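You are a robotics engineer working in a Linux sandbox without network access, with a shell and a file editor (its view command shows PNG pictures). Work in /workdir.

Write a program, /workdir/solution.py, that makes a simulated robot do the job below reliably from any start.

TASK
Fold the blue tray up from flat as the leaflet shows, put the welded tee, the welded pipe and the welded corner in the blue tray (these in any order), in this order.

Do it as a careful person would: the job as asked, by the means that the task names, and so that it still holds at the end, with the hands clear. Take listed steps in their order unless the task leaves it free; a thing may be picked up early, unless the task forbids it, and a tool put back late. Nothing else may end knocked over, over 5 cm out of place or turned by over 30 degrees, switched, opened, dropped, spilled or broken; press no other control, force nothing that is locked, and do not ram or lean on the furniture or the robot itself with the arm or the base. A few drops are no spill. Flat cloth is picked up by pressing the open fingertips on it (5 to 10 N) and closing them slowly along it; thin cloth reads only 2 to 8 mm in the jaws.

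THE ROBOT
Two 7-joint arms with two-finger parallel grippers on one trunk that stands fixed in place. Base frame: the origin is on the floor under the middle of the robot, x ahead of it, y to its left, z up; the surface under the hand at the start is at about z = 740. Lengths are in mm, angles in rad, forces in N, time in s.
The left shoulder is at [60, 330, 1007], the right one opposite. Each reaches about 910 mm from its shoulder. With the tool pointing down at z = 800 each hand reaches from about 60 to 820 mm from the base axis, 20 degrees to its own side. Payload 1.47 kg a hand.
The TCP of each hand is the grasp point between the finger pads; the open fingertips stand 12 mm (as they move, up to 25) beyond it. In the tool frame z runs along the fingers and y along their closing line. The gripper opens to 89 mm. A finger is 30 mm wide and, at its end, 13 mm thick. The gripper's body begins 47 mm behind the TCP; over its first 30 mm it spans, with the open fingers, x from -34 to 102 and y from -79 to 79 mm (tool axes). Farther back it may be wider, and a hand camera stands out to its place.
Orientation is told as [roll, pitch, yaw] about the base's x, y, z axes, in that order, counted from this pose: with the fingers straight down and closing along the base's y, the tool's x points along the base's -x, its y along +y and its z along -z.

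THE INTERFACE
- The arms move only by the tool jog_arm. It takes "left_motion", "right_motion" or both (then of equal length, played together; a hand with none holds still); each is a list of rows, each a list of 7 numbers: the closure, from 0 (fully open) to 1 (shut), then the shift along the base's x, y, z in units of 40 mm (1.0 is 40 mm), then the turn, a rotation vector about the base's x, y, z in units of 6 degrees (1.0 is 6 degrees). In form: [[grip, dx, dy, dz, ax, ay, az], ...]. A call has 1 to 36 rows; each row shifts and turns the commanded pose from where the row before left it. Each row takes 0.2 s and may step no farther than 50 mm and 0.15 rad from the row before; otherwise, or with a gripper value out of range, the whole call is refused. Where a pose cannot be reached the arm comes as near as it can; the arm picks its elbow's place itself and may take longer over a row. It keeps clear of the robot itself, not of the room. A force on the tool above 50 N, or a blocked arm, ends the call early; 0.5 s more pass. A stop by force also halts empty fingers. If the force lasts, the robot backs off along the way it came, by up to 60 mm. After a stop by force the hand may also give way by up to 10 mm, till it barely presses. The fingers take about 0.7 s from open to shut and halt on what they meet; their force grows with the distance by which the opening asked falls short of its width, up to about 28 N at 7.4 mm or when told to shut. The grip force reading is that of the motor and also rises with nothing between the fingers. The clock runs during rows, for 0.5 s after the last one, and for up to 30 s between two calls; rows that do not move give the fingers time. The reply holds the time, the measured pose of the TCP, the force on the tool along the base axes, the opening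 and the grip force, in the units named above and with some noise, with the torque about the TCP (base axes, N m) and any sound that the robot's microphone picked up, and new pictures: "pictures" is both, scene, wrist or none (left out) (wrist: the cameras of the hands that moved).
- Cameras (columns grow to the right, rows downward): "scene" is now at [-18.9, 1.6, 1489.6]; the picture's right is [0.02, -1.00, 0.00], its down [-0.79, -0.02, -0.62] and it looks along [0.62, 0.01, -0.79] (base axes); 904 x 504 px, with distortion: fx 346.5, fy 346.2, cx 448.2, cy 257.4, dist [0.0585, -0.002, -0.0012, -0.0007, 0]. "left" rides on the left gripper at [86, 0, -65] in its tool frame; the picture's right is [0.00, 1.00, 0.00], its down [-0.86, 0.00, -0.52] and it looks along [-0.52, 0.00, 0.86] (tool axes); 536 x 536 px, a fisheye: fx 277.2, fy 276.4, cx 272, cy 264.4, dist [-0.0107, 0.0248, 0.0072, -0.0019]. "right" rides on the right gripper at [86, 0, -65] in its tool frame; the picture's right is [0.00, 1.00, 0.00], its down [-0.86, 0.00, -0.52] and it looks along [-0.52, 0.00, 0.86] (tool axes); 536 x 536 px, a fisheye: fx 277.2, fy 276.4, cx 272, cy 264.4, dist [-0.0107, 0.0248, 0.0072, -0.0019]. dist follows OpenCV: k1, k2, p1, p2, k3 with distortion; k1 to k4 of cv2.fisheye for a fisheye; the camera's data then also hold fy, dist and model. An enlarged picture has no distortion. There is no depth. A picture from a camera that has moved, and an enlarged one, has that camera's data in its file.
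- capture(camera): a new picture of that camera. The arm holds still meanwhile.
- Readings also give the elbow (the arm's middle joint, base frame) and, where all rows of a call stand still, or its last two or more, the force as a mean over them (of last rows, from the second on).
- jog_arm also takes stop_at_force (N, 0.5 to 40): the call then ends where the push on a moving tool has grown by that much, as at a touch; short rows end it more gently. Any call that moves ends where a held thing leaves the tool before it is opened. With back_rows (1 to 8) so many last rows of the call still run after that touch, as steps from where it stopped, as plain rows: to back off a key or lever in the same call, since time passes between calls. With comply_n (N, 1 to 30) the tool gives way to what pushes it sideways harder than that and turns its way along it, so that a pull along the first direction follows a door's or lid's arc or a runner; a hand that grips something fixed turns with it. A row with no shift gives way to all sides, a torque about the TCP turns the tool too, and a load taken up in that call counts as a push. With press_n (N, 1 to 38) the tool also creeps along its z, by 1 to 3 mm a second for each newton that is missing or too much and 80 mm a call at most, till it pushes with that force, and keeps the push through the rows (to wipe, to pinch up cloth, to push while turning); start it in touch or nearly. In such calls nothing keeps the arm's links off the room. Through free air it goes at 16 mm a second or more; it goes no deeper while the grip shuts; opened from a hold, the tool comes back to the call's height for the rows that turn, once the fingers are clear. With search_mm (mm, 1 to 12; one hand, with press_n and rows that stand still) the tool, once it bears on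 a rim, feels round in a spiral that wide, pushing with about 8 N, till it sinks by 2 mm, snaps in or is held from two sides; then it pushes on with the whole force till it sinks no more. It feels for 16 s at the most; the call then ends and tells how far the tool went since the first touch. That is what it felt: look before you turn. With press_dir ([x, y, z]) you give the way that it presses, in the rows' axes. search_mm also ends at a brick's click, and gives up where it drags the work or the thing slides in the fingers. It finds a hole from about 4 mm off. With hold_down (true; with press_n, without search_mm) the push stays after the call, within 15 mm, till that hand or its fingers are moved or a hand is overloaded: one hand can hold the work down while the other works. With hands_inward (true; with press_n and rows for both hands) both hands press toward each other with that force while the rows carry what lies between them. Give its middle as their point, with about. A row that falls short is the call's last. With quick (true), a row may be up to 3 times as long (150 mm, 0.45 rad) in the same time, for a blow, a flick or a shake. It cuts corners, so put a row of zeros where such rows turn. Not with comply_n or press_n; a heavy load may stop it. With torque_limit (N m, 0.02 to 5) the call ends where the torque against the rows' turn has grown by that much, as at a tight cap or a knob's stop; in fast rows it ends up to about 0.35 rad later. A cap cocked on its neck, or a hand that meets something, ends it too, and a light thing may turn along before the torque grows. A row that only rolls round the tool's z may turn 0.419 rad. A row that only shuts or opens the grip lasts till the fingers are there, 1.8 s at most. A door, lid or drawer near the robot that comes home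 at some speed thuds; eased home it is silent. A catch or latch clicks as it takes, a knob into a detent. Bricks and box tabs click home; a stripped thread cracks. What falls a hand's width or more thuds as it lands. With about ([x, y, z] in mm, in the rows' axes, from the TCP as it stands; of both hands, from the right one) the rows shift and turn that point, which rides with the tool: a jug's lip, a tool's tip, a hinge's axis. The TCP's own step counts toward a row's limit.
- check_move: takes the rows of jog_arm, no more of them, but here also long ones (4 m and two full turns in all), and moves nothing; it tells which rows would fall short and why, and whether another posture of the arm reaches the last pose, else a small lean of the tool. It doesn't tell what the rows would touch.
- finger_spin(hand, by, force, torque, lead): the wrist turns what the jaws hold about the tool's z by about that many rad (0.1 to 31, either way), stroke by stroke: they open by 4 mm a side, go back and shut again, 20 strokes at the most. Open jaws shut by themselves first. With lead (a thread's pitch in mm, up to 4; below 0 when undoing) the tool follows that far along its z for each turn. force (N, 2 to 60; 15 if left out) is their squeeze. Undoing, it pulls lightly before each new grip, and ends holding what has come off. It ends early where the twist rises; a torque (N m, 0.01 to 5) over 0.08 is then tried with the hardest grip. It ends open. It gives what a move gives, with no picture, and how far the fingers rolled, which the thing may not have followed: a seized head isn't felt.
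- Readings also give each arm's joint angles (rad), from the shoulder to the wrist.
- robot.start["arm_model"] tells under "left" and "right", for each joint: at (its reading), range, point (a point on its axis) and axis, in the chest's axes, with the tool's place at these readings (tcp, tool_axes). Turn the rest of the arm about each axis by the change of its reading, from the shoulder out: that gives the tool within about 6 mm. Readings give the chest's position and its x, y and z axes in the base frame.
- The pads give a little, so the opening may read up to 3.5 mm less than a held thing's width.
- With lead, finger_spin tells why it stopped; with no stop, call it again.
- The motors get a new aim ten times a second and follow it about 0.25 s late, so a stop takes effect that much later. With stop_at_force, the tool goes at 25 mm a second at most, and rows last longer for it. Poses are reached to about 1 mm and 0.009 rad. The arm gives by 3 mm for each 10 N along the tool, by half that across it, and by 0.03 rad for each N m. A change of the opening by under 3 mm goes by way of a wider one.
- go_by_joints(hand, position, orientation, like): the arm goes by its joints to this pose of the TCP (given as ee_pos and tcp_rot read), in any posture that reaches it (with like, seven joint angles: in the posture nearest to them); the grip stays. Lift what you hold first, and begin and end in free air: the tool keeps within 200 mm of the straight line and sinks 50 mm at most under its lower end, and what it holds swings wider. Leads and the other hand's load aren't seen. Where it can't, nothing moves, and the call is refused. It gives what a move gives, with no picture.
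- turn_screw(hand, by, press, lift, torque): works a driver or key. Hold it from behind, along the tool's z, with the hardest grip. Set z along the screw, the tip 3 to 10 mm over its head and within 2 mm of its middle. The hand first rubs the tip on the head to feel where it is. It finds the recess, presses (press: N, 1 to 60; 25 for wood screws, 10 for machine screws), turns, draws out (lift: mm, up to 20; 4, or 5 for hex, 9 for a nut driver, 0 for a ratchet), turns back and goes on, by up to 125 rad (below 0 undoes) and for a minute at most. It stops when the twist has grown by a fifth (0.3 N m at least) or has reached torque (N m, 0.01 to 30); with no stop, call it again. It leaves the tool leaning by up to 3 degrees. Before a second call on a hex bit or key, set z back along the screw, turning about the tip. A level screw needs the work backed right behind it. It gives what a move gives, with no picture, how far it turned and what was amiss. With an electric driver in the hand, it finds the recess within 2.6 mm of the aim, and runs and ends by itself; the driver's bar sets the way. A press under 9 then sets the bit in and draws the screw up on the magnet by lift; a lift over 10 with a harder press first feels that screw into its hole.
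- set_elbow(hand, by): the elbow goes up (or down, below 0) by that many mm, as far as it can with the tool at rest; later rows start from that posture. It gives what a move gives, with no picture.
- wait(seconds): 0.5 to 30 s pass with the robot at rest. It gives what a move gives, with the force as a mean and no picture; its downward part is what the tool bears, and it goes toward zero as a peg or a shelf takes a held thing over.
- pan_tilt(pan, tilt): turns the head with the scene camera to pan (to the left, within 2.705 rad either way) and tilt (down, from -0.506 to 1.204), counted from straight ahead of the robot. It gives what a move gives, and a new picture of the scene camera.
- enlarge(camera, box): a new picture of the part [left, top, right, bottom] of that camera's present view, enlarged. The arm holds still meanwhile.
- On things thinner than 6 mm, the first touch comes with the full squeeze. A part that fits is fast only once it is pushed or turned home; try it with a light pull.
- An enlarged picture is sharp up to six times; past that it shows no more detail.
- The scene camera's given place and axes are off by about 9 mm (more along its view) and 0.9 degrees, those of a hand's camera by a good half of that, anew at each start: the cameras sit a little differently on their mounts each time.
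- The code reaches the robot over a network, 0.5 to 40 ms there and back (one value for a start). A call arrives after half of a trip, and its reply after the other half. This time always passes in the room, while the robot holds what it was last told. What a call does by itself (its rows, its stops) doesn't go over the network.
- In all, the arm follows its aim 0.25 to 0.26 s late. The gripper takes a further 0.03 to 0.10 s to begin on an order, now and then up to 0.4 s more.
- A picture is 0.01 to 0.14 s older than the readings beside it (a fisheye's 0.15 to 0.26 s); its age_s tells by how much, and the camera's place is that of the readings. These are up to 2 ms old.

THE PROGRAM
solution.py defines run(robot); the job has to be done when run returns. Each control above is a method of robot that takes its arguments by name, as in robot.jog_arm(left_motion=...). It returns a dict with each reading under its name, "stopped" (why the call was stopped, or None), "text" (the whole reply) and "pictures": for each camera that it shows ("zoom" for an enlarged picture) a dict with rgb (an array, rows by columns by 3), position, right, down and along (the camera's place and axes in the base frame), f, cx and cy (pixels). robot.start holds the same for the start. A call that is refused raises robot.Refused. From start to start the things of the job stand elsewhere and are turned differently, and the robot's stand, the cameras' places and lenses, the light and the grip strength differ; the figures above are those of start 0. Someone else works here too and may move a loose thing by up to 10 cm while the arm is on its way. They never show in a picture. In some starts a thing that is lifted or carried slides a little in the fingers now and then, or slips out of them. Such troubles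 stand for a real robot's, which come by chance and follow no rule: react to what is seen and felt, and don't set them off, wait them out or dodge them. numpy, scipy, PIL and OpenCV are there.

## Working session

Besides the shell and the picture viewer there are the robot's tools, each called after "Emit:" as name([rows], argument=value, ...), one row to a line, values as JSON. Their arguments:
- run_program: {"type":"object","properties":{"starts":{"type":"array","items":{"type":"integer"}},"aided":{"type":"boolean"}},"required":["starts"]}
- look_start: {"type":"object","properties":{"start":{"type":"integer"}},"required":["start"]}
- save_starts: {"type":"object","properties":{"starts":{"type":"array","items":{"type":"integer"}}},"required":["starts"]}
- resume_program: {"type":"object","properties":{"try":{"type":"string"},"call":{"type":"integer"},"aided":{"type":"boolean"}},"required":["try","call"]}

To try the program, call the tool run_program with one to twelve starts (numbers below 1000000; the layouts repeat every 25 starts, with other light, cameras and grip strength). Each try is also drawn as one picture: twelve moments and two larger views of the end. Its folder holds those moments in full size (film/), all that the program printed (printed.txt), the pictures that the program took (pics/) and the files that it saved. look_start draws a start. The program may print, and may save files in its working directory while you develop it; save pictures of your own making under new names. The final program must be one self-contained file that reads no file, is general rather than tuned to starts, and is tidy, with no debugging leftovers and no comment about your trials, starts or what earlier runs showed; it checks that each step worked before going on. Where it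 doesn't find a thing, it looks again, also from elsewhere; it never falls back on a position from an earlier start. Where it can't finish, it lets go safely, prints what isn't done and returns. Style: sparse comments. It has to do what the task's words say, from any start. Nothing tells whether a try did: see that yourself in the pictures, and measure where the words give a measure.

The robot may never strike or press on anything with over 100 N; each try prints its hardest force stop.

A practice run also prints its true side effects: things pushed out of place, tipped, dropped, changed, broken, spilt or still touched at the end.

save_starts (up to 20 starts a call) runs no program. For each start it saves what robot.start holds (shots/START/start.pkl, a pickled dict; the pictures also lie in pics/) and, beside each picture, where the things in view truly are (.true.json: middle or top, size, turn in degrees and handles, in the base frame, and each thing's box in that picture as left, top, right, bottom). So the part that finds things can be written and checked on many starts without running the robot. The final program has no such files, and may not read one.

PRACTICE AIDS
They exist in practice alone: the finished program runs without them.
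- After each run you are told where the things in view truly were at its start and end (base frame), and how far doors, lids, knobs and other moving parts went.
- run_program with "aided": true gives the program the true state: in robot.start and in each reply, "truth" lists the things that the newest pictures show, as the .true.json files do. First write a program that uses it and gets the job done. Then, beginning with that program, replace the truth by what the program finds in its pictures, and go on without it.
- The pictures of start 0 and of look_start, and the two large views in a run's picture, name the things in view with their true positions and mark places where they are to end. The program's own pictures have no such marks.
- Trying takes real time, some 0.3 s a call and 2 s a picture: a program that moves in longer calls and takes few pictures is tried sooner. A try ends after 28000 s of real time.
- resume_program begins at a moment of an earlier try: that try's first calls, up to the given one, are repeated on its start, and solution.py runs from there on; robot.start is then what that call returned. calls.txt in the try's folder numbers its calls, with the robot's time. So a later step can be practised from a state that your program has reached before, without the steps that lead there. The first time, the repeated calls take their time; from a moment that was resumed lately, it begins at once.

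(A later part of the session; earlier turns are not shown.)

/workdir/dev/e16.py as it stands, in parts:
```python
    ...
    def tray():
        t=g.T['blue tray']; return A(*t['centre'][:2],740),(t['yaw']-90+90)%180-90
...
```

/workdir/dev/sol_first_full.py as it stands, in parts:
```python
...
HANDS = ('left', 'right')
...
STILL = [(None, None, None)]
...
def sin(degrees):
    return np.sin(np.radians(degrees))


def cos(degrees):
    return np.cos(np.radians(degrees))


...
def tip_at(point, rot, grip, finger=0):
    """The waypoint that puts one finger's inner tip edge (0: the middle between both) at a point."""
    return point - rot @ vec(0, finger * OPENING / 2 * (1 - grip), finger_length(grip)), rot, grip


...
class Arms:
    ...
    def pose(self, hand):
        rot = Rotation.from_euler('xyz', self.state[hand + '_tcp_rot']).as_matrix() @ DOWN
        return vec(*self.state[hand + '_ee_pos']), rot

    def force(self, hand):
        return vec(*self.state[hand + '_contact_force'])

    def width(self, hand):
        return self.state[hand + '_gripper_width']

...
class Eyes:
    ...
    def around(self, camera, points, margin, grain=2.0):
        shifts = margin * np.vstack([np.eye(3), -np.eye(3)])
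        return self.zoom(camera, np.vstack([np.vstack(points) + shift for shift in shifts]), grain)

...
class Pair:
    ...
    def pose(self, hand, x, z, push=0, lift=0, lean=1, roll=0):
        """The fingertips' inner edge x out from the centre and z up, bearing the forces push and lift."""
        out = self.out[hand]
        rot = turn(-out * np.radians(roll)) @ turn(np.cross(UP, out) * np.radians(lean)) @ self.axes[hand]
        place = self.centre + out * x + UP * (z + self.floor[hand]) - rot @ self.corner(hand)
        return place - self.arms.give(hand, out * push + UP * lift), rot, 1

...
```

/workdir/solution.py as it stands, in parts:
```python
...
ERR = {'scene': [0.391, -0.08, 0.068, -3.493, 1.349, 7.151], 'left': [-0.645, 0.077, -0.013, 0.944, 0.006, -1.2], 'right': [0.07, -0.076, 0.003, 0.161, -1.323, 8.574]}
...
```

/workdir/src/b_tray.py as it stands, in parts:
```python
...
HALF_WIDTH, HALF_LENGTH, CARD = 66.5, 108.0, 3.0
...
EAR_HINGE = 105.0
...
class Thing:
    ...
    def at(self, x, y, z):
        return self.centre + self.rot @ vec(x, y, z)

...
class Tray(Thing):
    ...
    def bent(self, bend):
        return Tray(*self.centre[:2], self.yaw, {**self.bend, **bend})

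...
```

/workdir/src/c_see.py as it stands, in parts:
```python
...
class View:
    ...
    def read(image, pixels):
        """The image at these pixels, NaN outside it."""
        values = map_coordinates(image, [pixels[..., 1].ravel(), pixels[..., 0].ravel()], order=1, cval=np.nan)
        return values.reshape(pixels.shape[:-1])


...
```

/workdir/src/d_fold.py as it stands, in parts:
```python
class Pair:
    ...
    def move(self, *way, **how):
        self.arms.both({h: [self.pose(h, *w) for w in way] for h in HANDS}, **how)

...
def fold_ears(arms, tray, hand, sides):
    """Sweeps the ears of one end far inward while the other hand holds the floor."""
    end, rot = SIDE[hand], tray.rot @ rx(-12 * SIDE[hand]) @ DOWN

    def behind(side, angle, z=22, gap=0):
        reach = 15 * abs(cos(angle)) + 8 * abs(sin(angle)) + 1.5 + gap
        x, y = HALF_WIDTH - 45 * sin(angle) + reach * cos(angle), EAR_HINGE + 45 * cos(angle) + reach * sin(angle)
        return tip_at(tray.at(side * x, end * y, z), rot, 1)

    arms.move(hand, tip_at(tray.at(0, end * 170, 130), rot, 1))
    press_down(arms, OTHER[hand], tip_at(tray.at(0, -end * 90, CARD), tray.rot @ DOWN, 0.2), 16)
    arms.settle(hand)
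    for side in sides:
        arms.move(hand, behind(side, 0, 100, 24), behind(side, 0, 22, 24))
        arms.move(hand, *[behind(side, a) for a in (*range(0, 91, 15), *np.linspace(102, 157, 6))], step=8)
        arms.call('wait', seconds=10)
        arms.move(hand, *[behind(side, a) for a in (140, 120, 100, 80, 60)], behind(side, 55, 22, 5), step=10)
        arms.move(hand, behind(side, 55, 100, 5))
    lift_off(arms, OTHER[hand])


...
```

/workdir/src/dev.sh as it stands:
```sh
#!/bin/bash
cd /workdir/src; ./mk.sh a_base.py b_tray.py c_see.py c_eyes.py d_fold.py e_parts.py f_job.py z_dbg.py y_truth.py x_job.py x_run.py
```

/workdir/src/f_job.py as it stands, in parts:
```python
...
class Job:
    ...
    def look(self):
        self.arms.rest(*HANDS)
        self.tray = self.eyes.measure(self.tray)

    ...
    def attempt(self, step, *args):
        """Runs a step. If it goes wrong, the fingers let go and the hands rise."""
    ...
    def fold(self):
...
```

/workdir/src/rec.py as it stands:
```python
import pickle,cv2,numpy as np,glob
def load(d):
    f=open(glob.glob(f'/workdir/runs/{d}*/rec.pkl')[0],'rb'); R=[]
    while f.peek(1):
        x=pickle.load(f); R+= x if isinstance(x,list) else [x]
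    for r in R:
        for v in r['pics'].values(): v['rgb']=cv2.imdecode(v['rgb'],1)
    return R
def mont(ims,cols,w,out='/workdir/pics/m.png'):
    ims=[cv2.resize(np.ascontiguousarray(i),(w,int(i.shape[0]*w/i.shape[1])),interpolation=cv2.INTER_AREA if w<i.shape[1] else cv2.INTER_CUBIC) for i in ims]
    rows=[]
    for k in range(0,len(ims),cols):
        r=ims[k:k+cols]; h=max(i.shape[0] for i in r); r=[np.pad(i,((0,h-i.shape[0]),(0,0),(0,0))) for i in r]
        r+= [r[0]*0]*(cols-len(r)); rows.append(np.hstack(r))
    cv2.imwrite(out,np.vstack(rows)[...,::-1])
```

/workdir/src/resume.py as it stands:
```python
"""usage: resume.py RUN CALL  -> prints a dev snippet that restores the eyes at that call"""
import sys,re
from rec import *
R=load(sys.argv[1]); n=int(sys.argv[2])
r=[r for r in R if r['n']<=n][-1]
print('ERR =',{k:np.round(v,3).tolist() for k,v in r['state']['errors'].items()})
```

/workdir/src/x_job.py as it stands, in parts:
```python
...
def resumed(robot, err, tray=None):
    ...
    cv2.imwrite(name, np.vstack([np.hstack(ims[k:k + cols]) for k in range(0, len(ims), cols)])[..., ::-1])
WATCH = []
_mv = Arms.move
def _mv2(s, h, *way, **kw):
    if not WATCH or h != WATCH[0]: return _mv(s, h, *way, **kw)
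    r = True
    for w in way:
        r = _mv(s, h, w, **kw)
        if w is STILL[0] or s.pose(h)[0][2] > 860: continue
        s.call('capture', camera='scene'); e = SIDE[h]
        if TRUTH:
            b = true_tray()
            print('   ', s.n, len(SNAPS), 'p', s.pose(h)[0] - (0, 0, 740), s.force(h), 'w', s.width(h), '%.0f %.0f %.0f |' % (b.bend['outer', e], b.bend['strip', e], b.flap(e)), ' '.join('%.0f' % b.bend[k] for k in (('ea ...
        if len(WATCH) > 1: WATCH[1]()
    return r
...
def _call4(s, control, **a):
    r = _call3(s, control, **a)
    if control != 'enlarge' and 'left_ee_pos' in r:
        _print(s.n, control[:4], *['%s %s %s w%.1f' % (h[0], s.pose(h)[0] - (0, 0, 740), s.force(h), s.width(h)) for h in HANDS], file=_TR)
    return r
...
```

Emit:
resume_program(try="063_start30", call=233, aided=true)

```text
start 30: the program ran to its end; ended at 518 s after 84 calls; force stops 0; side effects: none; picture: runs/064_start30/film.png
truly, at the start (base frame, mm): blue tray middle [489.0, -87.0, 741.0], turned 101.0 degrees; welded tee middle [577.0, 295.0, 758.0], turned 6.0 degrees; blue tray inside top [485.0, -88.0, 743.0], turned 101.0 degrees; welded pipe middle [373.0, -415.0, 760.0], turned -38.0 degrees; welded corner middle [615.0, -352.0, 758.0], turned -101.0 degrees; blue tray left inner wall middle [530.0, -292.0, 741.0], turned to 0.0 degrees (shut 90.0, open 0.0); blue tray left wall top middle [523.0, -258.0, 741.0], turned to 0.0 degrees (shut 90.0, open 0.0); blue tray left back ear middle [421.0, -238.0, 741.0], turned to 0.0 degrees (shut 90.0, open 0.0); blue tray right inner wall middle [447.0, 118.0, 741.0], turned to 0.0 degrees (shut 90.0, open 0.0); blue tray right wall top middle [454.0, 84.0, 741.0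], turned to 0.0 degrees (shut 90.0, open 0.0); blue tray right outer wall middle [461.0, 50.0, 741.0], turned to 0.0 degrees (shut 90.0, open 0.0); blue tray left outer wall middle [516.0, -224.0, 741.0], turned to 0.0 degrees (shut 90.0, open 0.0); blue tray right front ear middle [557.0, 64.0, 741.0], turned to 0.0 degrees (shut 90.0, open 0.0); blue tray right back ear middle [367.0, 26.0, 741.0], turned to 0.0 degrees (shut 90.0, open 0.0); blue tray left front ear middle [610.0, -200.0, 741.0], turned to 0.0 degrees (shut 90.0, open 0.0); blue tray back wall middle [392.0, -106.0, 741.0], turned to 0.0 degrees (shut 90.0, open 0.0)
truly, at the end (base frame, mm): blue tray middle [493.0, 41.0, 741.0], turned 91.0 degrees; welded tee middle [618.0, 290.0, 758.0], turned 7.0 degrees; blue tray inside top [489.0, 41.0, 743.0], turned 91.0 degrees; welded pipe middle [373.0, -415.0, 760.0], turned -38.0 degrees; welded corner middle [620.0, -410.0, 758.0], turned -107.0 degrees; blue tray right inner wall middle [490.0, 250.0, 742.0], turned to 0.2 degrees (shut 90.0, open 0.0); blue tray right wall top middle [490.0, 216.0, 742.0], turned to -0.0 degrees (shut 90.0, open 0.0); blue tray right outer wall middle [491.0, 181.0, 742.0], turned to 0.0 degrees (shut 90.0, open 0.0); blue tray right back ear middle [447.0, 145.0, 778.0], turned to 89.8 degrees (shut 90.0, open 0.0); long apron middle [554.0, -751.0, 767.0], turned 0.0 degrees; blue tray right front ear middle [541.0, 155.0, 780.0], turned to 73.9 degrees (shut 90.0, open 0.0); blue tray left inner wall middle [496.0, -168.0, 742.0], turned to 0.0 degrees (shut 90.0, open 0.0); blue tray left wall top middle [495.0, -134.0, 742.0], turned to 0.1 degrees (shut 90.0, open 0.0); long apron middle [554.0, -797.0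, 767.0], turned 0.0 degrees; blue tray left back ear middle [421.0, -95.0, 771.0], turned to -1.1 degrees (shut 90.0, open 0.0); blue tray left outer wall middle [495.0, -99.0, 741.0], turned to -0.0 degrees (shut 90.0, open 0.0)
truly, parts that move: blue tray left inner wall turns from 90 (shut) to 0 (open) degrees: 0 at the start, 0 to 0 on the way, 0 at the end; blue tray left wall top turns from 90 (shut) to 0 (open) degrees: 0 at the start, 0 to 0.1 on the way, 0.1 at the end; blue tray left back ear turns from 90 (shut) to 0 (open) degrees: 0 at the start, -2.6 to 0 on the way, -1.1 at the end; blue tray right inner wall turns from 90 (shut) to 0 (open) degrees: 0 at the start, 0 to 0.6 on the way, 0.2 at the end; blue tray right wall top turns from 90 (shut) to 0 (open) degrees: 0 at the start, 0 to 0.6 on the way, -0 at the end; blue tray right outer wall turns from 90 (shut) to 0 (open) degrees: 0 at the start, 0 to 0.6 on the way, 0 at the end; blue tray left outer wall turns from 90 (shut) to 0 (open) degrees: 0 at the start, 0 to 0.3 on the way, -0 at the end; blue tray right front ear turns from 90 (shut) to 0 (open) degrees: 0 at the start, -4.6 to 154.2 on the way, 73.9 at the end
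83 493.8 42.1 0.8 W 69 78 E+ 75 90 E- -1 -1 F+ 0 -1 1 F- -1 3 -1 | 493.0 41.0 1.0 W 70 77 E+ 74 90 E- -1 -1 F+ 0 -0 0 F- -0 0 0
```

```bash
cd /workdir; cut -c1-200 runs/064_start30/log.txt | head -60
```

```text
3 495.1 42.9 1.0 W 69 78 E+ 75 90 E- -1 -1 F+ 0 -1 1 F- -1 1 1 | 494.0 42.0 1.0 W 0 0 E+ 74 90 E- 0 -1 F+ 0 -0 0 F- 0 0 0
>> 3 fold_ears left [1]
    11 0 p [600.  199.6  44.5] [ 0.3 -0.8 -0.2] w 0.0 0 -0 0 | 74 90 70 77 | 494 42 1
    14 1 p [574.4 199.7  44.1] [-0.6  1.   0.1] w 0.0 0 -0 0 | 74 90 70 77 | 494 42 1
    17 2 p [563.4 202.   43.6] [-0.3 -0.7  0.9] w 0.0 0 -0 0 | 74 90 70 77 | 494 42 1
    20 3 p [551.6 201.8  44.3] [0.  0.6 0.1] w 0.0 0 -0 0 | 74 90 70 77 | 494 42 1
    23 4 p [538.  197.9  43.8] [0.1 0.5 0.4] w 0.0 -0 -0 0 | 74 90 70 77 | 494 42 1
    26 5 p [527.2 189.6  42.9] [-0.3 -0.3 -0.2] w 0.0 -0 -0 0 | 83 90 70 77 | 494 42 1
    29 6 p [517.9 179.   42.6] [ 0.6  0.2 -0.6] w 0.0 -0 -0 0 | 94 90 70 77 | 494 42 1
    32 7 p [513.7 162.7  42.7] [-0.5  0.2  0.7] w 0.0 -0 -0 0 | 107 90 70 77 | 494 42 1
    35 8 p [512.8 156.4  43. ] [ 0.4 -0.2  0.4] w 0.0 -0 -0 0 | 101 90 70 77 | 494 42 1
    38 9 p [512.5 150.5  43.5] [ 0.3  0.4 -0.8] w 0.0 -0 -0 0 | 110 90 70 77 | 494 42 1
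    41 10 p [513.1 142.8  43.3] [-0.8 -1.1  0.4] w 0.0 -0 -0 0 | 120 90 70 77 | 494 42 1
    44 11 p [515.4 134.5  43.7] [-0.5  0.   0.2] w 0.0 -0 -0 0 | 130 90 70 77 | 494 42 1
    47 12 p [519.3 126.8  44.6] [ 0.3 -0.9  0.2] w 0.0 -0 -0 0 | 140 90 70 77 | 494 42 1
    50 13 p [524.9 119.4  43.2] [-1.4 -0.1 -0.1] w 0.0 -0 -0 0 | 151 90 70 77 | 494 42 1
    54 14 p [516.8 130.4  43.5] [ 0.8 -0.2  0.1] w 0.0 -0 -0 0 | 135 90 70 77 | 493 41 1
    57 15 p [512.7 144.4  43.4] [-0.2  0.5  0.3] w 0.0 -0 -0 0 | 118 90 70 77 | 493 41 1
    60 16 p [512.4 157.3  43.7] [-0.4  1.  -0.5] w 0.0 -0 -0 0 | 100 90 70 77 | 493 41 1
    63 17 p [517.3 172.7  44.1] [-0.4  0.5  0.1] w 0.0 -0 -0 0 | 86 90 70 77 | 493 41 1
    66 18 p [528.  190.6  44.5] [-0.6  0.5 -0.5] w 0.0 -0 -0 0 | 66 90 70 77 | 493 41 1
    69 19 p [534.2 198.   43.7] [0.  0.6 0.1] w 0.0 -0 -0 0 | 56 90 70 77 | 493 41 1
   STOP 72 stopped in row 4 (right hand): the held thing left the tool; the commanded pose is now the measured one
83 493.8 42.1 0.8 W 69 78 E+ 75 90 E- -1 -1 F+ 0 -1 1 F- -1 3 -1 | 493.0 41.0 1.0 W 70 77 E+ 74 90 E- -1 -1 F+ 0 -0 0 F- -0 0 0
```

View /workdir/runs/064_start30/sheet.png

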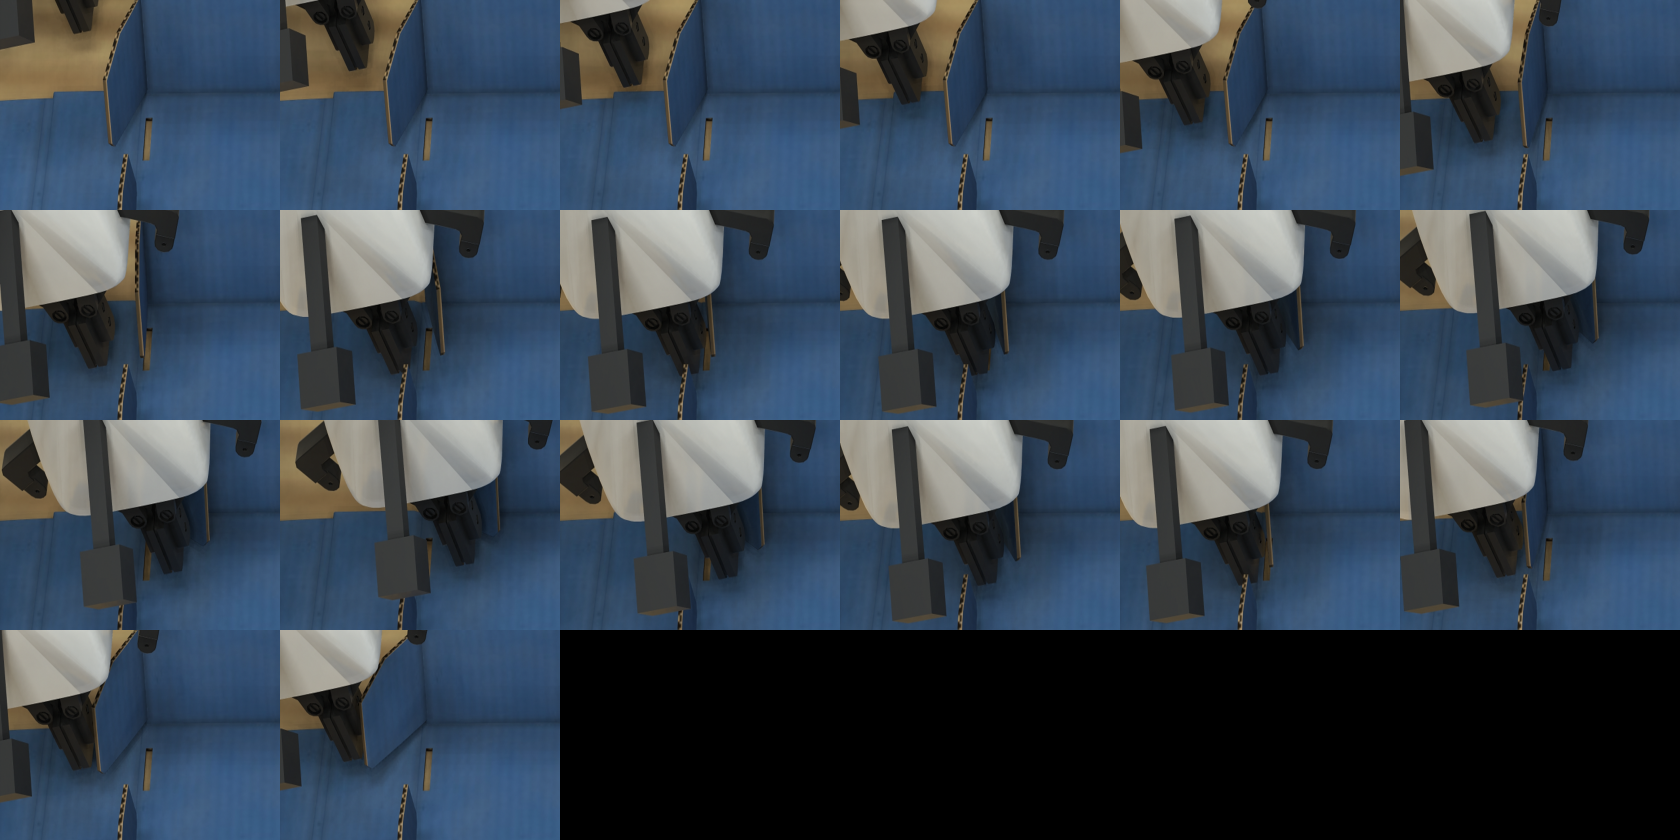

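```bash
cd /workdir/src; cat > sub.py <<'E'
def sub(f,a,b):
    f='/workdir/src/'+f; s=open(f).read(); assert s.count(a)==1,(f,a,s.count(a)); open(f,'w').write(s.replace(a,b))
E
python3 - <<'E'
from sub import sub
sub('d_fold.py','''    def behind(side, angle, z=22, gap=0):
        reach = 15 * abs(cos(angle)) + 8 * abs(sin(angle)) + 1.5 + gap
        x, y = HALF_WIDTH - 45 * sin(angle) + reach * cos(angle), EAR_HINGE + 45 * cos(angle) + reach * sin(angle)
        return tip_at(tray.at(side * x, end * y, z), rot, 1)
''','''    def behind(side, angle, gap=0, lift=0):
        reach = 15 * abs(cos(angle)) + 8 * abs(sin(angle)) + 1.5 + gap
        x, y = HALF_WIDTH - 45 * sin(angle) + reach * cos(angle), EAR_HINGE + 45 * cos(angle) + reach * sin(angle)
        z = 25 + 55 * sin(min(angle, 90)) * cos(min(tray.bend['wall', side], 80))
        return tip_at(tray.at(side * x, end * y, z + lift), rot, 1)
''')
sub('d_fold.py',"arms.move(hand, behind(side, 0, 100, 24), behind(side, 0, 22, 24))","arms.move(hand, behind(side, 0, 24, 80), behind(side, 0, 24))")
sub('d_fold.py',"behind(side, 55, 22, 5), step=10)","behind(side, 55, 5), step=10)")
sub('d_fold.py',"arms.move(hand, behind(side, 55, 100, 5))","arms.move(hand, behind(side, 55, 5, 80))")
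E
cat > x_run.py <<E
$(python3 resume.py 063_start30 234)
def MAIN(robot):
    job = resumed(robot, ERR, (495.4, 41.7, 0.6, 69, 77, 74, 91, 0, 0, 0, 0, 0, 0, 0, 0))
    job.look()
    WATCH[:] = ['left']
    job.attempt(fold_ears, job.arms, job.tray, 'left', [1]); WATCH.clear()
    job.tray = job.tray.bent({('ear', 1, 1): 90}); job.look()
    job.attempt(fold_ears, job.arms, job.tray, 'right', [-1, 1]); WATCH.clear()
    job.tray = job.tray.bent({('ear', 1, -1): 90, ('ear', -1, -1): 90}); job.look()
E
./dev.sh
```

```text
(no output)
```

Emit:
resume_program(try="063_start30", call=233, aided=true)

```text
start 30: the program ran to its end; ended at 585 s after 91 calls; force stops 0; side effects: none; picture: runs/065_start30/film.png
truly, at the start (base frame, mm): blue tray middle [489.0, -87.0, 741.0], turned 101.0 degrees; welded tee middle [577.0, 295.0, 758.0], turned 6.0 degrees; blue tray inside top [485.0, -88.0, 743.0], turned 101.0 degrees; welded pipe middle [373.0, -415.0, 760.0], turned -38.0 degrees; welded corner middle [615.0, -352.0, 758.0], turned -101.0 degrees; blue tray left inner wall middle [530.0, -292.0, 741.0], turned to 0.0 degrees (shut 90.0, open 0.0); blue tray left wall top middle [523.0, -258.0, 741.0], turned to 0.0 degrees (shut 90.0, open 0.0); blue tray left back ear middle [421.0, -238.0, 741.0], turned to 0.0 degrees (shut 90.0, open 0.0); blue tray right inner wall middle [447.0, 118.0, 741.0], turned to 0.0 degrees (shut 90.0, open 0.0); blue tray right wall top middle [454.0, 84.0, 741.0], turned to 0.0 degrees (shut 90.0, open 0.0); blue tray right outer wall middle [461.0, 50.0, 741.0], turned to 0.0 degrees (shut 90.0, open 0.0); blue tray left outer wall middle [516.0, -224.0, 741.0], turned to 0.0 degrees (shut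 90.0, open 0.0); blue tray right front ear middle [557.0, 64.0, 741.0], turned to 0.0 degrees (shut 90.0, open 0.0); blue tray right back ear middle [367.0, 26.0, 741.0], turned to 0.0 degrees (shut 90.0, open 0.0); blue tray left front ear middle [610.0, -200.0, 741.0], turned to 0.0 degrees (shut 90.0, open 0.0); blue tray back wall middle [392.0, -106.0, 741.0], turned to 0.0 degrees (shut 90.0, open 0.0)
truly, at the end (base frame, mm): blue tray middle [492.0, 41.0, 742.0], turned 91.0 degrees; welded tee middle [618.0, 290.0, 758.0], turned 7.0 degrees; blue tray inside top [488.0, 41.0, 743.0], turned 91.0 degrees; welded pipe middle [373.0, -415.0, 760.0], turned -38.0 degrees; welded corner middle [620.0, -410.0, 758.0], turned -107.0 degrees; blue tray right inner wall middle [489.0, 250.0, 742.0], turned to 0.2 degrees (shut 90.0, open 0.0); blue tray right wall top middle [489.0, 216.0, 741.0], turned to 0.0 degrees (shut 90.0, open 0.0); blue tray right outer wall middle [490.0, 181.0, 742.0], turned to -0.0 degrees (shut 90.0, open 0.0); blue tray right back ear middle [446.0, 145.0, 778.0], turned to 89.8 degrees (shut 90.0, open 0.0); long apron middle [554.0, -751.0, 767.0], turned 0.0 degrees; blue tray left inner wall middle [495.0, -168.0, 742.0], turned to 0.0 degrees (shut 90.0, open 0.0); blue tray right front ear middle [536.0, 146.0, 779.0], turned to 91.6 degrees (shut 90.0, open 0.0); blue tray left wall top middle [495.0, -134.0, 742.0], turned to 0.1 degrees (shut 90.0, open 0.0); long apron middle [554.0, -797.0, 767.0], turned 0.0 degrees; blue tray left outer wall middle [494.0, -99.0, 741.0], turned to 0.0 degrees (shut 90.0, open 0.0)
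truly, parts that move: blue tray left inner wall turns from 90 (shut) to 0 (open) degrees: 0 at the start, 0 to 0 on the way, 0 at the end; blue tray left wall top turns from 90 (shut) to 0 (open) degrees: 0 at the start, 0 to 0.1 on the way, 0.1 at the end; blue tray left back ear turns from 90 (shut) to 0 (open) degrees: 0 at the start, -1.1 to 147 on the way, 87.1 at the end; blue tray right inner wall turns from 90 (shut) to 0 (open) degrees: 0 at the start, 0 to 0.2 on the way, 0.2 at the end; blue tray right wall top turns from 90 (shut) to 0 (open) degrees: 0 at the start, 0 to 0 on the way, 0 at the end; blue tray right outer wall turns from 90 (shut) to 0 (open) degrees: 0 at the start, 0 to 0 on the way, -0 at the end; blue tray left outer wall turns from 90 (shut) to 0 (open) degrees: 0 at the start, 0 to 0 on the way, 0 at the end; blue tray right front ear turns from 90 (shut) to 0 (open) degrees: 0 at the start, 0 to 143.7 on the way, 91.6 at the end
90 493.4 42.3 1.0 W 75 76 E+ 92 90 E- 89 88 F+ -0 -2 3 F- -1 -0 1 | 492.0 41.0 1.0 W 75 76 E+ 92 90 E- 88 87 F+ -0 0 0 F- 0 0 0
```

```bash
cd /workdir; cut -c1-200 runs/065_start30/log.txt | head -60
```

```text
3 495.0 42.9 1.0 W 69 78 E+ 75 90 E- -1 -1 F+ 0 -1 1 F- -1 1 0 | 494.0 42.0 1.0 W 0 0 E+ 74 90 E- 0 -1 F+ 0 -0 0 F- 0 0 0
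>> 3 fold_ears left [1]
    11 0 p [600.7 200.1  48.3] [0.3 0.8 0.6] w 0.0 0 -0 0 | 74 90 70 77 | 494 42 1
    13 0 p [574.4 200.1  47.6] [0.5 0.  0.1] w 0.0 0 -0 0 | 74 90 70 77 | 494 42 1
    15 0 p [564.  202.5  52.3] [ 0.4 -0.7 -0.2] w 0.0 0 -0 0 | 74 90 70 77 | 494 42 1
    17 0 p [551.6 202.1  57.3] [ 0.1 -0.7  0.3] w 0.0 -0 -0 0 | 74 90 70 77 | 494 42 1
    19 0 p [538.1 198.3  60.8] [-0.4 -0.2 -1.1] w 0.0 -0 -0 0 | 74 90 70 77 | 494 42 1
    21 0 p [527.2 190.7  63.1] [ 0.2 -0.2  0.1] w 0.0 -0 -0 0 | 74 90 70 77 | 494 42 1
    23 0 p [518.3 179.6  64.5] [0.6 0.6 0.5] w 0.0 -0 -0 0 | 76 90 70 77 | 494 42 1
    25 0 p [514.7 163.5  65.9] [1.2 0.7 1. ] w 0.0 -0 -0 0 | 91 90 70 77 | 494 42 1
    27 0 p [512.9 156.8  65.9] [-0.5  0.5 -0.7] w 0.0 -0 -0 0 | 99 90 70 77 | 494 42 1
    29 0 p [512.  150.5  66.2] [-0.4  0.3 -0.7] w 0.0 -0 -0 0 | 106 90 70 77 | 494 42 1
    31 0 p [513.2 143.1  66.9] [ 1.   1.1 -0.1] w 0.0 -0 -0 0 | 115 90 70 77 | 494 42 1
    33 0 p [516.1 135.6  66.8] [0.  0.4 0.4] w 0.0 -0 -0 0 | 124 90 70 77 | 494 42 1
    35 0 p [519.3 127.1  67.4] [-0.2  0.  -1.1] w 0.0 -0 -0 0 | 134 90 70 77 | 494 42 1
    37 0 p [525.1 119.9  65.9] [-0.3  0.8 -1. ] w 0.0 -0 -0 0 | 143 90 70 77 | 494 42 1
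    40 0 p [516.7 130.7  67.2] [ 0.3  0.1 -0.2] w 0.0 -0 -0 0 | 128 90 70 77 | 494 42 1
    42 0 p [513.  145.1  66.2] [-0.9  0.5 -0.5] w 0.0 -0 -0 0 | 113 90 70 77 | 494 42 1
    44 0 p [512.5 157.9  66.4] [0.1 0.1 0.1] w 0.0 -0 -0 0 | 97 90 70 77 | 494 42 1
    46 0 p [517.8 173.5  67.3] [0.1 1.1 0.2] w 0.0 -0 -0 0 | 92 90 70 77 | 494 42 1
    48 0 p [528.5 190.   64.8] [ 0.6 -0.1 -0.2] w 0.0 -0 -0 0 | 92 90 70 77 | 494 42 1
    50 0 p [533.9 198.1  63. ] [ 0.  -0.8  0.3] w 0.0 -0 -0 0 | 92 90 70 77 | 494 42 1
   STOP 52 stopped in row 4 (right hand): the held thing left the tool; the commanded pose is now the measured one
63 494.1 42.1 0.9 W 69 78 E+ 92 90 E- -1 -1 F+ -0 -2 2 F- -1 2 -0 | 493.0 41.0 1.0 W 70 77 E+ 92 90 E- -1 -1 F+ 0 -0 0 F- -0 0 0
>> 63 fold_ears right [-1, 1]
   STOP 79 stopped in row 3 (left hand): the held thing left the tool; the commanded pose is now the measured one
90 493.4 42.3 1.0 W 75 76 E+ 92 90 E- 89 88 F+ -0 -2 3 F- -1 -0 1 | 492.0 41.0 1.0 W 75 76 E+ 92 90 E- 88 87 F+ -0 0 0 F- 0 0 0
```

```bash
cd /workdir/src; python3 - <<'E'
from sub import sub
sub('d_fold.py',"np.linspace(102, 157, 6)","np.linspace(102, 162, 6)")
sub('x_job.py',"    for w in way:\n        r = _mv(s, h, w, **kw)\n        if w is STILL[0] or","    for w in ([way] if WHOLE else [[x] for x in way]):\n        r = _mv(s, h, *w, **kw)\n        if w[0] is STILL[0] or")
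sub('x_job.py',"WATCH = []","WATCH = []; WHOLE = True")
E
cat > x_run.py <<E
$(python3 resume.py 063_start27 313)
def MAIN(robot):
    job = resumed(robot, ERR, (483.0, 46.0, 1.9, 82, 81, 90, 89, 92, 91, 0, 4, 9, 1, 2, 10))
    job.look()
    WATCH[:] = ['left']
    job.attempt(job.close_end, 'left'); WATCH.clear()
E
./dev.sh; sed -n 312,360p ../runs/063_start27/calls.txt | awk '{printf "%s %s %s; ",$1,$2,substr($4,1,3)}'
```

```text
312 635.5 jog; 313 635.6 enl; 314 635.7 enl; 315 635.8 enl; 316 644.0 jog; 317 645.0 jog; 318 647.1 jog; 319 649.0 jog; 320 651.5 jog; 321 652.5 jog; 322 657.6 jog; 323 663.8 jog; 324 665.3 jog; 325 666.6 jog; 326 668.2 jog; 327 669.8 jog; 328 670.6 jog; 329 672.3 jog; 330 673.9 jog; 331 675.2 jog; 332 676.5 jog; 333 678.3 jog; 334 680.2 jog; 335 682.7 jog; 336 684.2 jog; 337 685.6 jog; 338 686.9 jog; 339 688.3 jog; 340 689.6 jog; 341 690.9 jog; 342 692.3 jog; 343 693.6 jog; 344 695.0 jog; 345 697.5 jog; 346 699.6 jog; 347 700.9 jog; 348 702.3 jog; 349 703.4 jog; 350 704.7 jog; 351 706.5 jog; 352 708.3 go_; 353 709.2 jog; 354 711.1 jog; 355 713.5 go_; 356 714.4 jog; 357 714.5 enl; 358 714.6 enl; 359 714.7 enl; 360 722.9 jog; 
```

Emit:
resume_program(try="063_start27", call=312, aided=true)

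```text
start 27: the program ran to its end; ended at 702 s after 71 calls; force stops 1, the hardest at 50 N; side effects: none; picture: runs/066_start27/film.png
truly, at the start (base frame, mm): blue tray middle [664.0, 166.0, 741.0], turned -86.0 degrees; welded tee middle [454.0, 110.0, 758.0], turned 80.0 degrees; blue tray inside top [668.0, 166.0, 743.0], turned -86.0 degrees; welded pipe middle [439.0, -338.0, 760.0], turned -121.0 degrees; welded corner middle [540.0, -497.0, 758.0], turned -152.0 degrees; blue tray front wall middle [566.0, 158.0, 741.0], turned to 0.0 degrees (shut 90.0, open 0.0); blue tray left front ear middle [557.0, 293.0, 741.0], turned to 0.0 degrees (shut 90.0, open 0.0); blue tray right front ear middle [578.0, 24.0, 741.0], turned to 0.0 degrees (shut 90.0, open 0.0); blue tray left outer wall middle [653.0, 305.0, 741.0], turned to 0.0 degrees (shut 90.0, open 0.0); blue tray left wall top middle [651.0, 340.0, 741.0], turned to 0.0 degrees (shut 90.0, open 0.0); blue tray left inner wall middle [648.0, 374.0, 741.0], turned to 0.0 degrees (shut 90.0, open 0.0); blue tray right outer wall middle [675.0, 26.0, 741.0], turned to 0.0 degrees (shut 90.0, open 0.0); blue tray right inner wall middle [680.0, -43.0, 741.0], turned to 0.0 degrees (shut 90.0, open 0.0); blue tray right wall top middle [677.0, -9.0, 741.0], turned to 0.0 degrees (shut 90.0, open 0.0)
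truly, at the end (base frame, mm): blue tray middle [483.0, 39.0, 741.0], turned -88.0 degrees; welded tee middle [600.0, -291.0, 758.0], turned 35.0 degrees; blue tray inside top [487.0, 39.0, 743.0], turned -88.0 degrees; welded pipe middle [439.0, -338.0, 760.0], turned -121.0 degrees; welded corner middle [540.0, -497.0, 758.0], turned -152.0 degrees; blue tray left front ear middle [437.0, 143.0, 776.0], turned to 88.8 degrees (shut 90.0, open 0.0); blue tray left back ear middle [519.0, 146.0, 775.0], turned to 88.9 degrees (shut 90.0, open 0.0); blue tray left outer wall middle [477.0, 179.0, 742.0], turned to 0.6 degrees (shut 90.0, open 0.0); blue tray left wall top middle [476.0, 214.0, 742.0], turned to 0.0 degrees (shut 90.0, open 0.0); blue tray right front ear middle [445.0, -69.0, 776.0], turned to 86.5 degrees (shut 90.0, open 0.0); blue tray front wall middle [411.0, 36.0, 773.0], turned to 81.1 degrees (shut 90.0, open 0.0); blue tray right back ear middle [527.0, -65.0, 775.0], turned to 88.3 degrees (shut 90.0, open 0.0); blue tray back wall middle [553.0, 42.0, 773.0], turned to 82.6 degrees (shut 90.0, open 0.0); blue tray left inner wall middle [474.0, 248.0, 743.0], turned to -0.0 degrees (shut 90.0, open 0.0); blue tray right outer wall middle [488.0, -101.0, 742.0], turned to 0.8 degrees (shut 90.0, open 0.0); blue tray right wall top middle [489.0, -136.0, 742.0], turned to 0.0 degrees (shut 90.0, open 0.0)
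truly, parts that move: blue tray front wall turns from 90 (shut) to 0 (open) degrees: 0 at the start, -0.2 to 135.6 on the way, 81.1 at the end; blue tray left front ear turns from 90 (shut) to 0 (open) degrees: 0 at the start, -1.6 to 151.3 on the way, 88.8 at the end; blue tray right front ear turns from 90 (shut) to 0 (open) degrees: 0 at the start, -1.6 to 153.2 on the way, 86.5 at the end; blue tray left outer wall turns from 90 (shut) to 0 (open) degrees: 0 at the start, 0 to 0.7 on the way, 0.6 at the end; blue tray left wall top turns from 90 (shut) to 0 (open) degrees: 0 at the start, 0 to 0.1 on the way, 0 at the end; blue tray left inner wall turns from 90 (shut) to 0 (open) degrees: 0 at the start, 0 to 0 on the way, -0 at the end; blue tray right outer wall turns from 90 (shut) to 0 (open) degrees: 0 at the start, 0 to 0.9 on the way, 0.8 at the end; blue tray right inner wall turns from 90 (shut) to 0 (open) degrees: 0 at the start, 0 to 0 on the way, -0 at the end
    66 0 p [476.  143.4  37.3] [-0.9 -0.5  0.5] w 43.9 1 0 1 | 89 89 92 91 | 483 39 2
```

```bash
cd /workdir; cut -c1-200 runs/066_start27/log.txt | head -60
```

```text
3 483.3 39.6 1.9 W 82 81 E+ 89 88 E- 92 91 F+ 0 0 -1 F- 1 -0 0 | 483.0 39.0 2.0 W 0 0 E+ 89 88 E- 0 0 F+ 0 0 -0 F- 0 0 -0
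>> 3 close_end left
    9 0 p [486.  307.7  44.2] [-0.1 -0.1  0.2] w 9.7 0 0 0 | 89 88 92 91 | 483 39 2
    12 0 p [488.8 260.6  64.4] [-0.3  0.2 -0.1] w 9.7 -0 0 0 | 89 88 92 91 | 483 39 2
    14 0 p [477.8 147.3  91.5] [-0.1 -0.3  0.3] w 55.9 -0 0 0 | 89 88 92 91 | 483 39 2
    16 0 p [476.6 144.9  84.7] [ 0.5 -0.6  0.4] w 48.7 -0 0 0 | 89 88 92 91 | 483 39 2
    18 0 p [475.7 144.6  80.7] [ 0.2 -0.3  0. ] w 41.9 -0 0 0 | 89 88 92 91 | 483 39 2
    20 0 p [476.1 144.5  78.2] [-0.3 -0.3  0.4] w 36.1 -0 0 0 | 89 88 92 91 | 483 39 2
    22 0 p [475.5 144.6  79. ] [0.2 0.7 0.5] w 26.6 -0 0 0 | 89 88 92 91 | 483 39 2
    24 0 p [475.7 144.3  80.4] [-0.2 -0.9 -0.3] w 20.1 -0 0 0 | 89 88 92 91 | 483 39 2
    26 0 p [476.4 144.4  81.7] [ 0.   1.1 -0.5] w 14.0 -0 0 0 | 89 88 92 91 | 483 39 2
    28 0 p [476.  143.9  82.8] [0.1 0.6 0.1] w 11.0 -0 0 0 | 89 88 92 91 | 483 39 2
    30 0 p [476.1 144.1  81.4] [ 0.5 -1.   0.6] w 7.3 -0 0 0 | 89 88 92 91 | 483 39 2
    32 0 p [476.9 143.9  73.5] [-0.5 -0.4  0.5] w 7.3 -0 0 0 | 89 88 92 91 | 483 39 2
    34 0 p [476.7 144.5  63.2] [-0.5 -0.5 -0.2] w 7.3 -0 0 0 | 89 88 92 91 | 483 39 2
    36 0 p [476.2 144.5  53.6] [ 0.2 -0.1  0.9] w 7.3 -0 0 0 | 89 88 92 91 | 483 39 2
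    38 0 p [476.5 144.3  47.2] [ 0.1 -0.7  0.1] w 7.3 -0 0 0 | 89 88 92 91 | 483 39 2
    40 0 p [476.2 144.2  44.5] [0.  0.1 0.2] w 7.3 -0 0 0 | 89 88 92 91 | 483 39 2
    42 0 p [476.9 144.1  41.7] [ 0.6  0.7 -0.3] w 7.3 -0 0 0 | 89 88 92 91 | 483 39 2
    44 0 p [476.7 144.2  39.5] [ 0.9  0.  -0.5] w 7.3 -0 0 0 | 89 88 92 91 | 483 39 2
    46 0 p [476.2 143.3  36.8] [-0.5  0.5  0.7] w 7.3 -0 0 0 | 89 89 92 91 | 483 39 2
    48 0 p [476.2 143.5  36. ] [0.5 1.3 2.3] w 7.3 0 0 0 | 89 89 92 91 | 483 39 2
    50 0 p [476.9 143.6  35.3] [-0.4  2.1  7.8] w 7.3 1 0 1 | 89 89 92 92 | 483 39 2
    52 0 p [476.8 143.5  35. ] [ 0.6  1.1 12.6] w 7.3 1 0 1 | 89 89 92 92 | 483 39 2
    54 0 p [476.9 143.   34.5] [-1.3  4.  18. ] w 7.3 1 0 1 | 89 89 92 92 | 483 39 2
    56 0 p [476.9 142.9  34.3] [-3.1  6.4 24.6] w 7.3 1 0 1 | 89 89 92 92 | 483 39 2
    58 0 p [476.8 142.8  34. ] [-4.5  6.2 30.6] w 7.3 1 0 1 | 89 89 92 92 | 483 39 2
    60 0 p [476.9 142.6  33.8] [-6.6 11.3 38.3] w 7.5 1 0 1 | 89 89 92 92 | 483 39 2
    62 0 p [476.9 142.5  33.6] [-7.9 12.6 44.1] w 7.5 1 0 1 | 89 89 92 92 | 483 39 2
    64 0 p [477.8 143.1  34.1] [-0.5 -0.9 -0.1] w 17.7 1 0 1 | 89 89 92 92 | 483 39 2
    66 0 p [476.  143.4  37.3] [-0.9 -0.5  0.5] w 43.9 1 0 1 | 89 89 92 91 | 483 39 2
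```

```bash
cd /workdir/src; python3 - <<'E'
from sub import sub
sub('x_job.py',"'%s %s %s w%.1f' % (h[0], s.pose(h)[0] - (0, 0, 740), s.force(h), s.width(h)) for h in HANDS], file=_TR)","'%s %s %s w%.1f' % (h[0], s.pose(h)[0] - (0, 0, 740), s.force(h), s.width(h)) for h in HANDS], '|', *[np.round(s.state[h + '_joint angles'], 1) for h in HANDS], file=_TR)")
E
cat >> x_job.py <<'E'
JOB = []
_ji = Job.__init__
def _ji2(s, r): _ji(s, r); JOB.append(s)
Job.__init__ = _ji2
def shot(tag, pts, margin=60):
    for c in ('scene',): cv2.imwrite('shot_%d_%s.png' % (JOB[0].arms.n, tag), JOB[0].eyes.around(c, pts, margin).picture['rgb'][..., ::-1])
E
cat > x_run.py <<E
$(python3 resume.py 063_start27 266)
def MAIN(robot):
    job = resumed(robot, ERR, (483.4, 45.0, 1.7, 76, 77, 90, 89, 94, 87, 0, 0, 0, 0, 0, 0))
    job.look(); job.fold()
E
./dev.sh
```

```text
(no output)
```

Emit:
resume_program(try="063_start27", call=265)

```text
start 27: the program ran to its end; ended at 1390 s after 454 calls; force stops 4, the hardest at 50 N; side effects: none; picture: runs/067_start27/film.png
truly, at the start (base frame, mm): blue tray middle [664.0, 166.0, 741.0], turned -86.0 degrees; welded tee middle [454.0, 110.0, 758.0], turned 80.0 degrees; blue tray inside top [668.0, 166.0, 743.0], turned -86.0 degrees; welded pipe middle [439.0, -338.0, 760.0], turned -121.0 degrees; welded corner middle [540.0, -497.0, 758.0], turned -152.0 degrees; blue tray front wall middle [566.0, 158.0, 741.0], turned to 0.0 degrees (shut 90.0, open 0.0); blue tray left front ear middle [557.0, 293.0, 741.0], turned to 0.0 degrees (shut 90.0, open 0.0); blue tray right front ear middle [578.0, 24.0, 741.0], turned to 0.0 degrees (shut 90.0, open 0.0); blue tray left outer wall middle [653.0,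 305.0, 741.0], turned to 0.0 degrees (shut 90.0, open 0.0); blue tray left wall top middle [651.0, 340.0, 741.0], turned to 0.0 degrees (shut 90.0, open 0.0); blue tray left inner wall middle [648.0, 374.0, 741.0], turned to 0.0 degrees (shut 90.0, open 0.0); blue tray right outer wall middle [675.0, 26.0, 741.0], turned to 0.0 degrees (shut 90.0, open 0.0); blue tray right inner wall middle [680.0, -43.0, 741.0], turned to 0.0 degrees (shut 90.0, open 0.0); blue tray right wall top middle [677.0, -9.0, 741.0], turned to 0.0 degrees (shut 90.0, open 0.0)
truly, at the end (base frame, mm): blue tray middle [562.0, -47.0, 741.0], turned -88.0 degrees; welded tee middle [602.0, -297.0, 758.0], turned 26.0 degrees; blue tray inside top [566.0, -47.0, 743.0], turned -88.0 degrees; welded pipe middle [439.0, -338.0, 760.0], turned -121.0 degrees; welded corner middle [540.0, -497.0, 758.0], turned -152.0 degrees; blue tray right inner wall middle [570.0, -255.0, 750.0], turned to 12.9 degrees (shut 90.0, open 0.0); blue tray right wall top middle [569.0, -222.0, 742.0], turned to 0.3 degrees (shut 90.0, open 0.0); blue tray right front ear middle [524.0, -150.0, 776.0], turned to 97.4 degrees (shut 90.0, open 0.0); blue tray right outer wall middle [567.0, -187.0, 742.0], turned to 0.7 degrees (shut 90.0, open 0.0); blue tray right back ear middle [607.0, -149.0, 775.0], turned to 92.0 degrees (shut 90.0, open 0.0); blue tray left wall top middle [555.0, 124.0, 761.0], turned to 38.9 degrees (shut 90.0, open 0.0); blue tray left inner wall middle [556.0, 105.0, 787.0], turned to 77.2 degrees (shut 90.0, open 0.0)
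truly, parts that move: blue tray front wall turns from 90 (shut) to 0 (open) degrees: 0 at the start, -0.2 to 135.6 on the way, 81.1 at the end; blue tray left front ear turns from 90 (shut) to 0 (open) degrees: 0 at the start, -1.6 to 151.3 on the way, 87.4 at the end; blue tray right front ear turns from 90 (shut) to 0 (open) degrees: 0 at the start, -1.6 to 162.9 on the way, 97.4 at the end; blue tray left outer wall turns from 90 (shut) to 0 (open) degrees: 0 at the start, -0.1 to 90.5 on the way, 15 at the end; blue tray left wall top turns from 90 (shut) to 0 (open) degrees: 0 at the start, -0.1 to 70.2 on the way, 38.9 at the end; blue tray left inner wall turns from 90 (shut) to 0 (open) degrees: 0 at the start, 0 to 135 on the way, 77.2 at the end; blue tray right outer wall turns from 90 (shut) to 0 (open) degrees: 0 at the start, -0.1 to 2.1 on the way, 0.7 at the end; blue tray right inner wall turns from 90 (shut) to 0 (open) degrees: 0 at the start, 0 to 34.7 on the way, 12.9 at the end
```

```bash
cd /workdir; cut -c1-300 runs/067_start27/log.txt | head -60
```

```text
3 485.1 42.1 1.5 W 77 76 E+ 89 88 E- 92 88 F+ -1 0 -0 F- 0 -0 1 
>> 3 prise_flaps 0
28 484.8 44.7 1.6 W 76 77 E+ 89 88 E- 92 88 F+ 0 1 13 F- 1 1 11 
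>> 28 tuck_walls left
50 483.4 44.1 2.1 W 82 81 E+ 89 88 E- 91 91 F+ 0 3 11 F- 1 2 11 
>> 50 close_end left
93 482.2 47.0 2.3 W 82 81 E+ 89 91 E- 87 86 F+ 52 45 70 F- 1 1 11 
>> 93 close_end left
136 483.3 49.4 1.6 W 82 81 E+ 89 91 E- 83 77 F+ 52 43 71 F- 1 1 11 
>> 136 fold_ears right [-1, 1]
   STOP 138 stopped in row 12 (left hand): the force on the tool passed its limit at 50 N (the readings are from after the stop); the commanded pose is now the measured one
fold_ears: stopped in row 12 (left hand): the force on the tool passed its limit at 50 N (the readings are from after the stop); the commanded pose is now the measured one
149 482.9 47.5 1.7 W 82 81 E+ 90 82 E- 83 76 F+ 45 45 73 F- 1 2 10 
>> 149 fold_ears right [-1, 1]
   STOP 161 stopped in row 7 (left hand): the held thing left the tool; the commanded pose is now the measured one
179 516.9 6.5 16.7 W 81 81 E+ 88 81 E- 93 74 F+ 34 34 83 F- 0 2 10 
>> 179 fold_ears right [-1]
   STOP 181 stopped in row 13 (left hand): the force on the tool passed its limit at 50 N (the readings are from after the stop); the commanded pose is now the measured one
fold_ears: stopped in row 13 (left hand): the force on the tool passed its limit at 50 N (the readings are from after the stop); the commanded pose is now the measured one
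192 517.0 5.2 17.3 W 81 81 E+ 88 76 E- 93 74 F+ 32 34 83 F- 0 2 11 
>> 192 fold_ears right [-1]
   STOP 203 stopped in row 3 (left hand): the held thing left the tool; the commanded pose is now the measured one
217 528.7 -18.3 18.3 W 80 74 E+ 88 83 E- 93 98 F+ 13 36 79 F- 0 2 11 
>> 217 fold_ears left [-1]
   STOP 224 stopped in row 21 (right hand): the force on the tool passed its limit at 50 N (the readings are from after the stop); the commanded pose is now the measured on
fold_ears: stopped in row 21 (right hand): the force on the tool passed its limit at 50 N (the readings are from after the stop); the commanded pose is now the measured one
240 569.0 -44.7 5.3 W 79 81 E+ 88 90 E- 92 98 F+ 23 37 79 F- 0 4 10 
>> 240 tuck_walls left
262 562.3 -46.5 2.2 W 82 81 E+ 87 91 E- 92 98 F+ 22 37 78 F- 0 4 10 
>> 262 close_end left
   STOP 296 stopped in row 4 (left hand): the force on the tool passed its limit at 50 N (the readings are from after the stop); the commanded pose is now the measured one
close_end: stopped in row 4 (left hand): the force on the tool passed its limit at 50 N (the readings are from after the stop); the commanded pose is now the measured one
309 561.9 -46.6 2.2 W 82 81 E+ 89 90 E- 93 96 F+ 19 33 83 F- 1 5 9 
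>> 309 close_end left
357 562.4 -46.4 2.1 W 83 81 E+ 88 90 E- 93 96 F+ 23 47 67 F- 1 4 10 
>> 357 close_end left
405 562.5 -46.6 2.1 W 83 81 E+ 89 88 E- 92 98 F+ 22 52 62 F- 1 4 10 
>> 405 close_end left
453 562.1 -46.4 2.1 W 82 81 E+ 89 88 E- 92 98 F+ 16 39 76 F- 1 5 10 
         ~~~~~~~~~~~~~~^^^^^^^
  File "solution.py", line 1472, in MAIN
    job.look(); job.fold()
                ~~~~~~~~^^
  File "solution.py", line 1287, in fold
    raise GiveUp(f'{step[0].__name__} failed again and again')
<run_path>.GiveUp: close_end failed again and again
```

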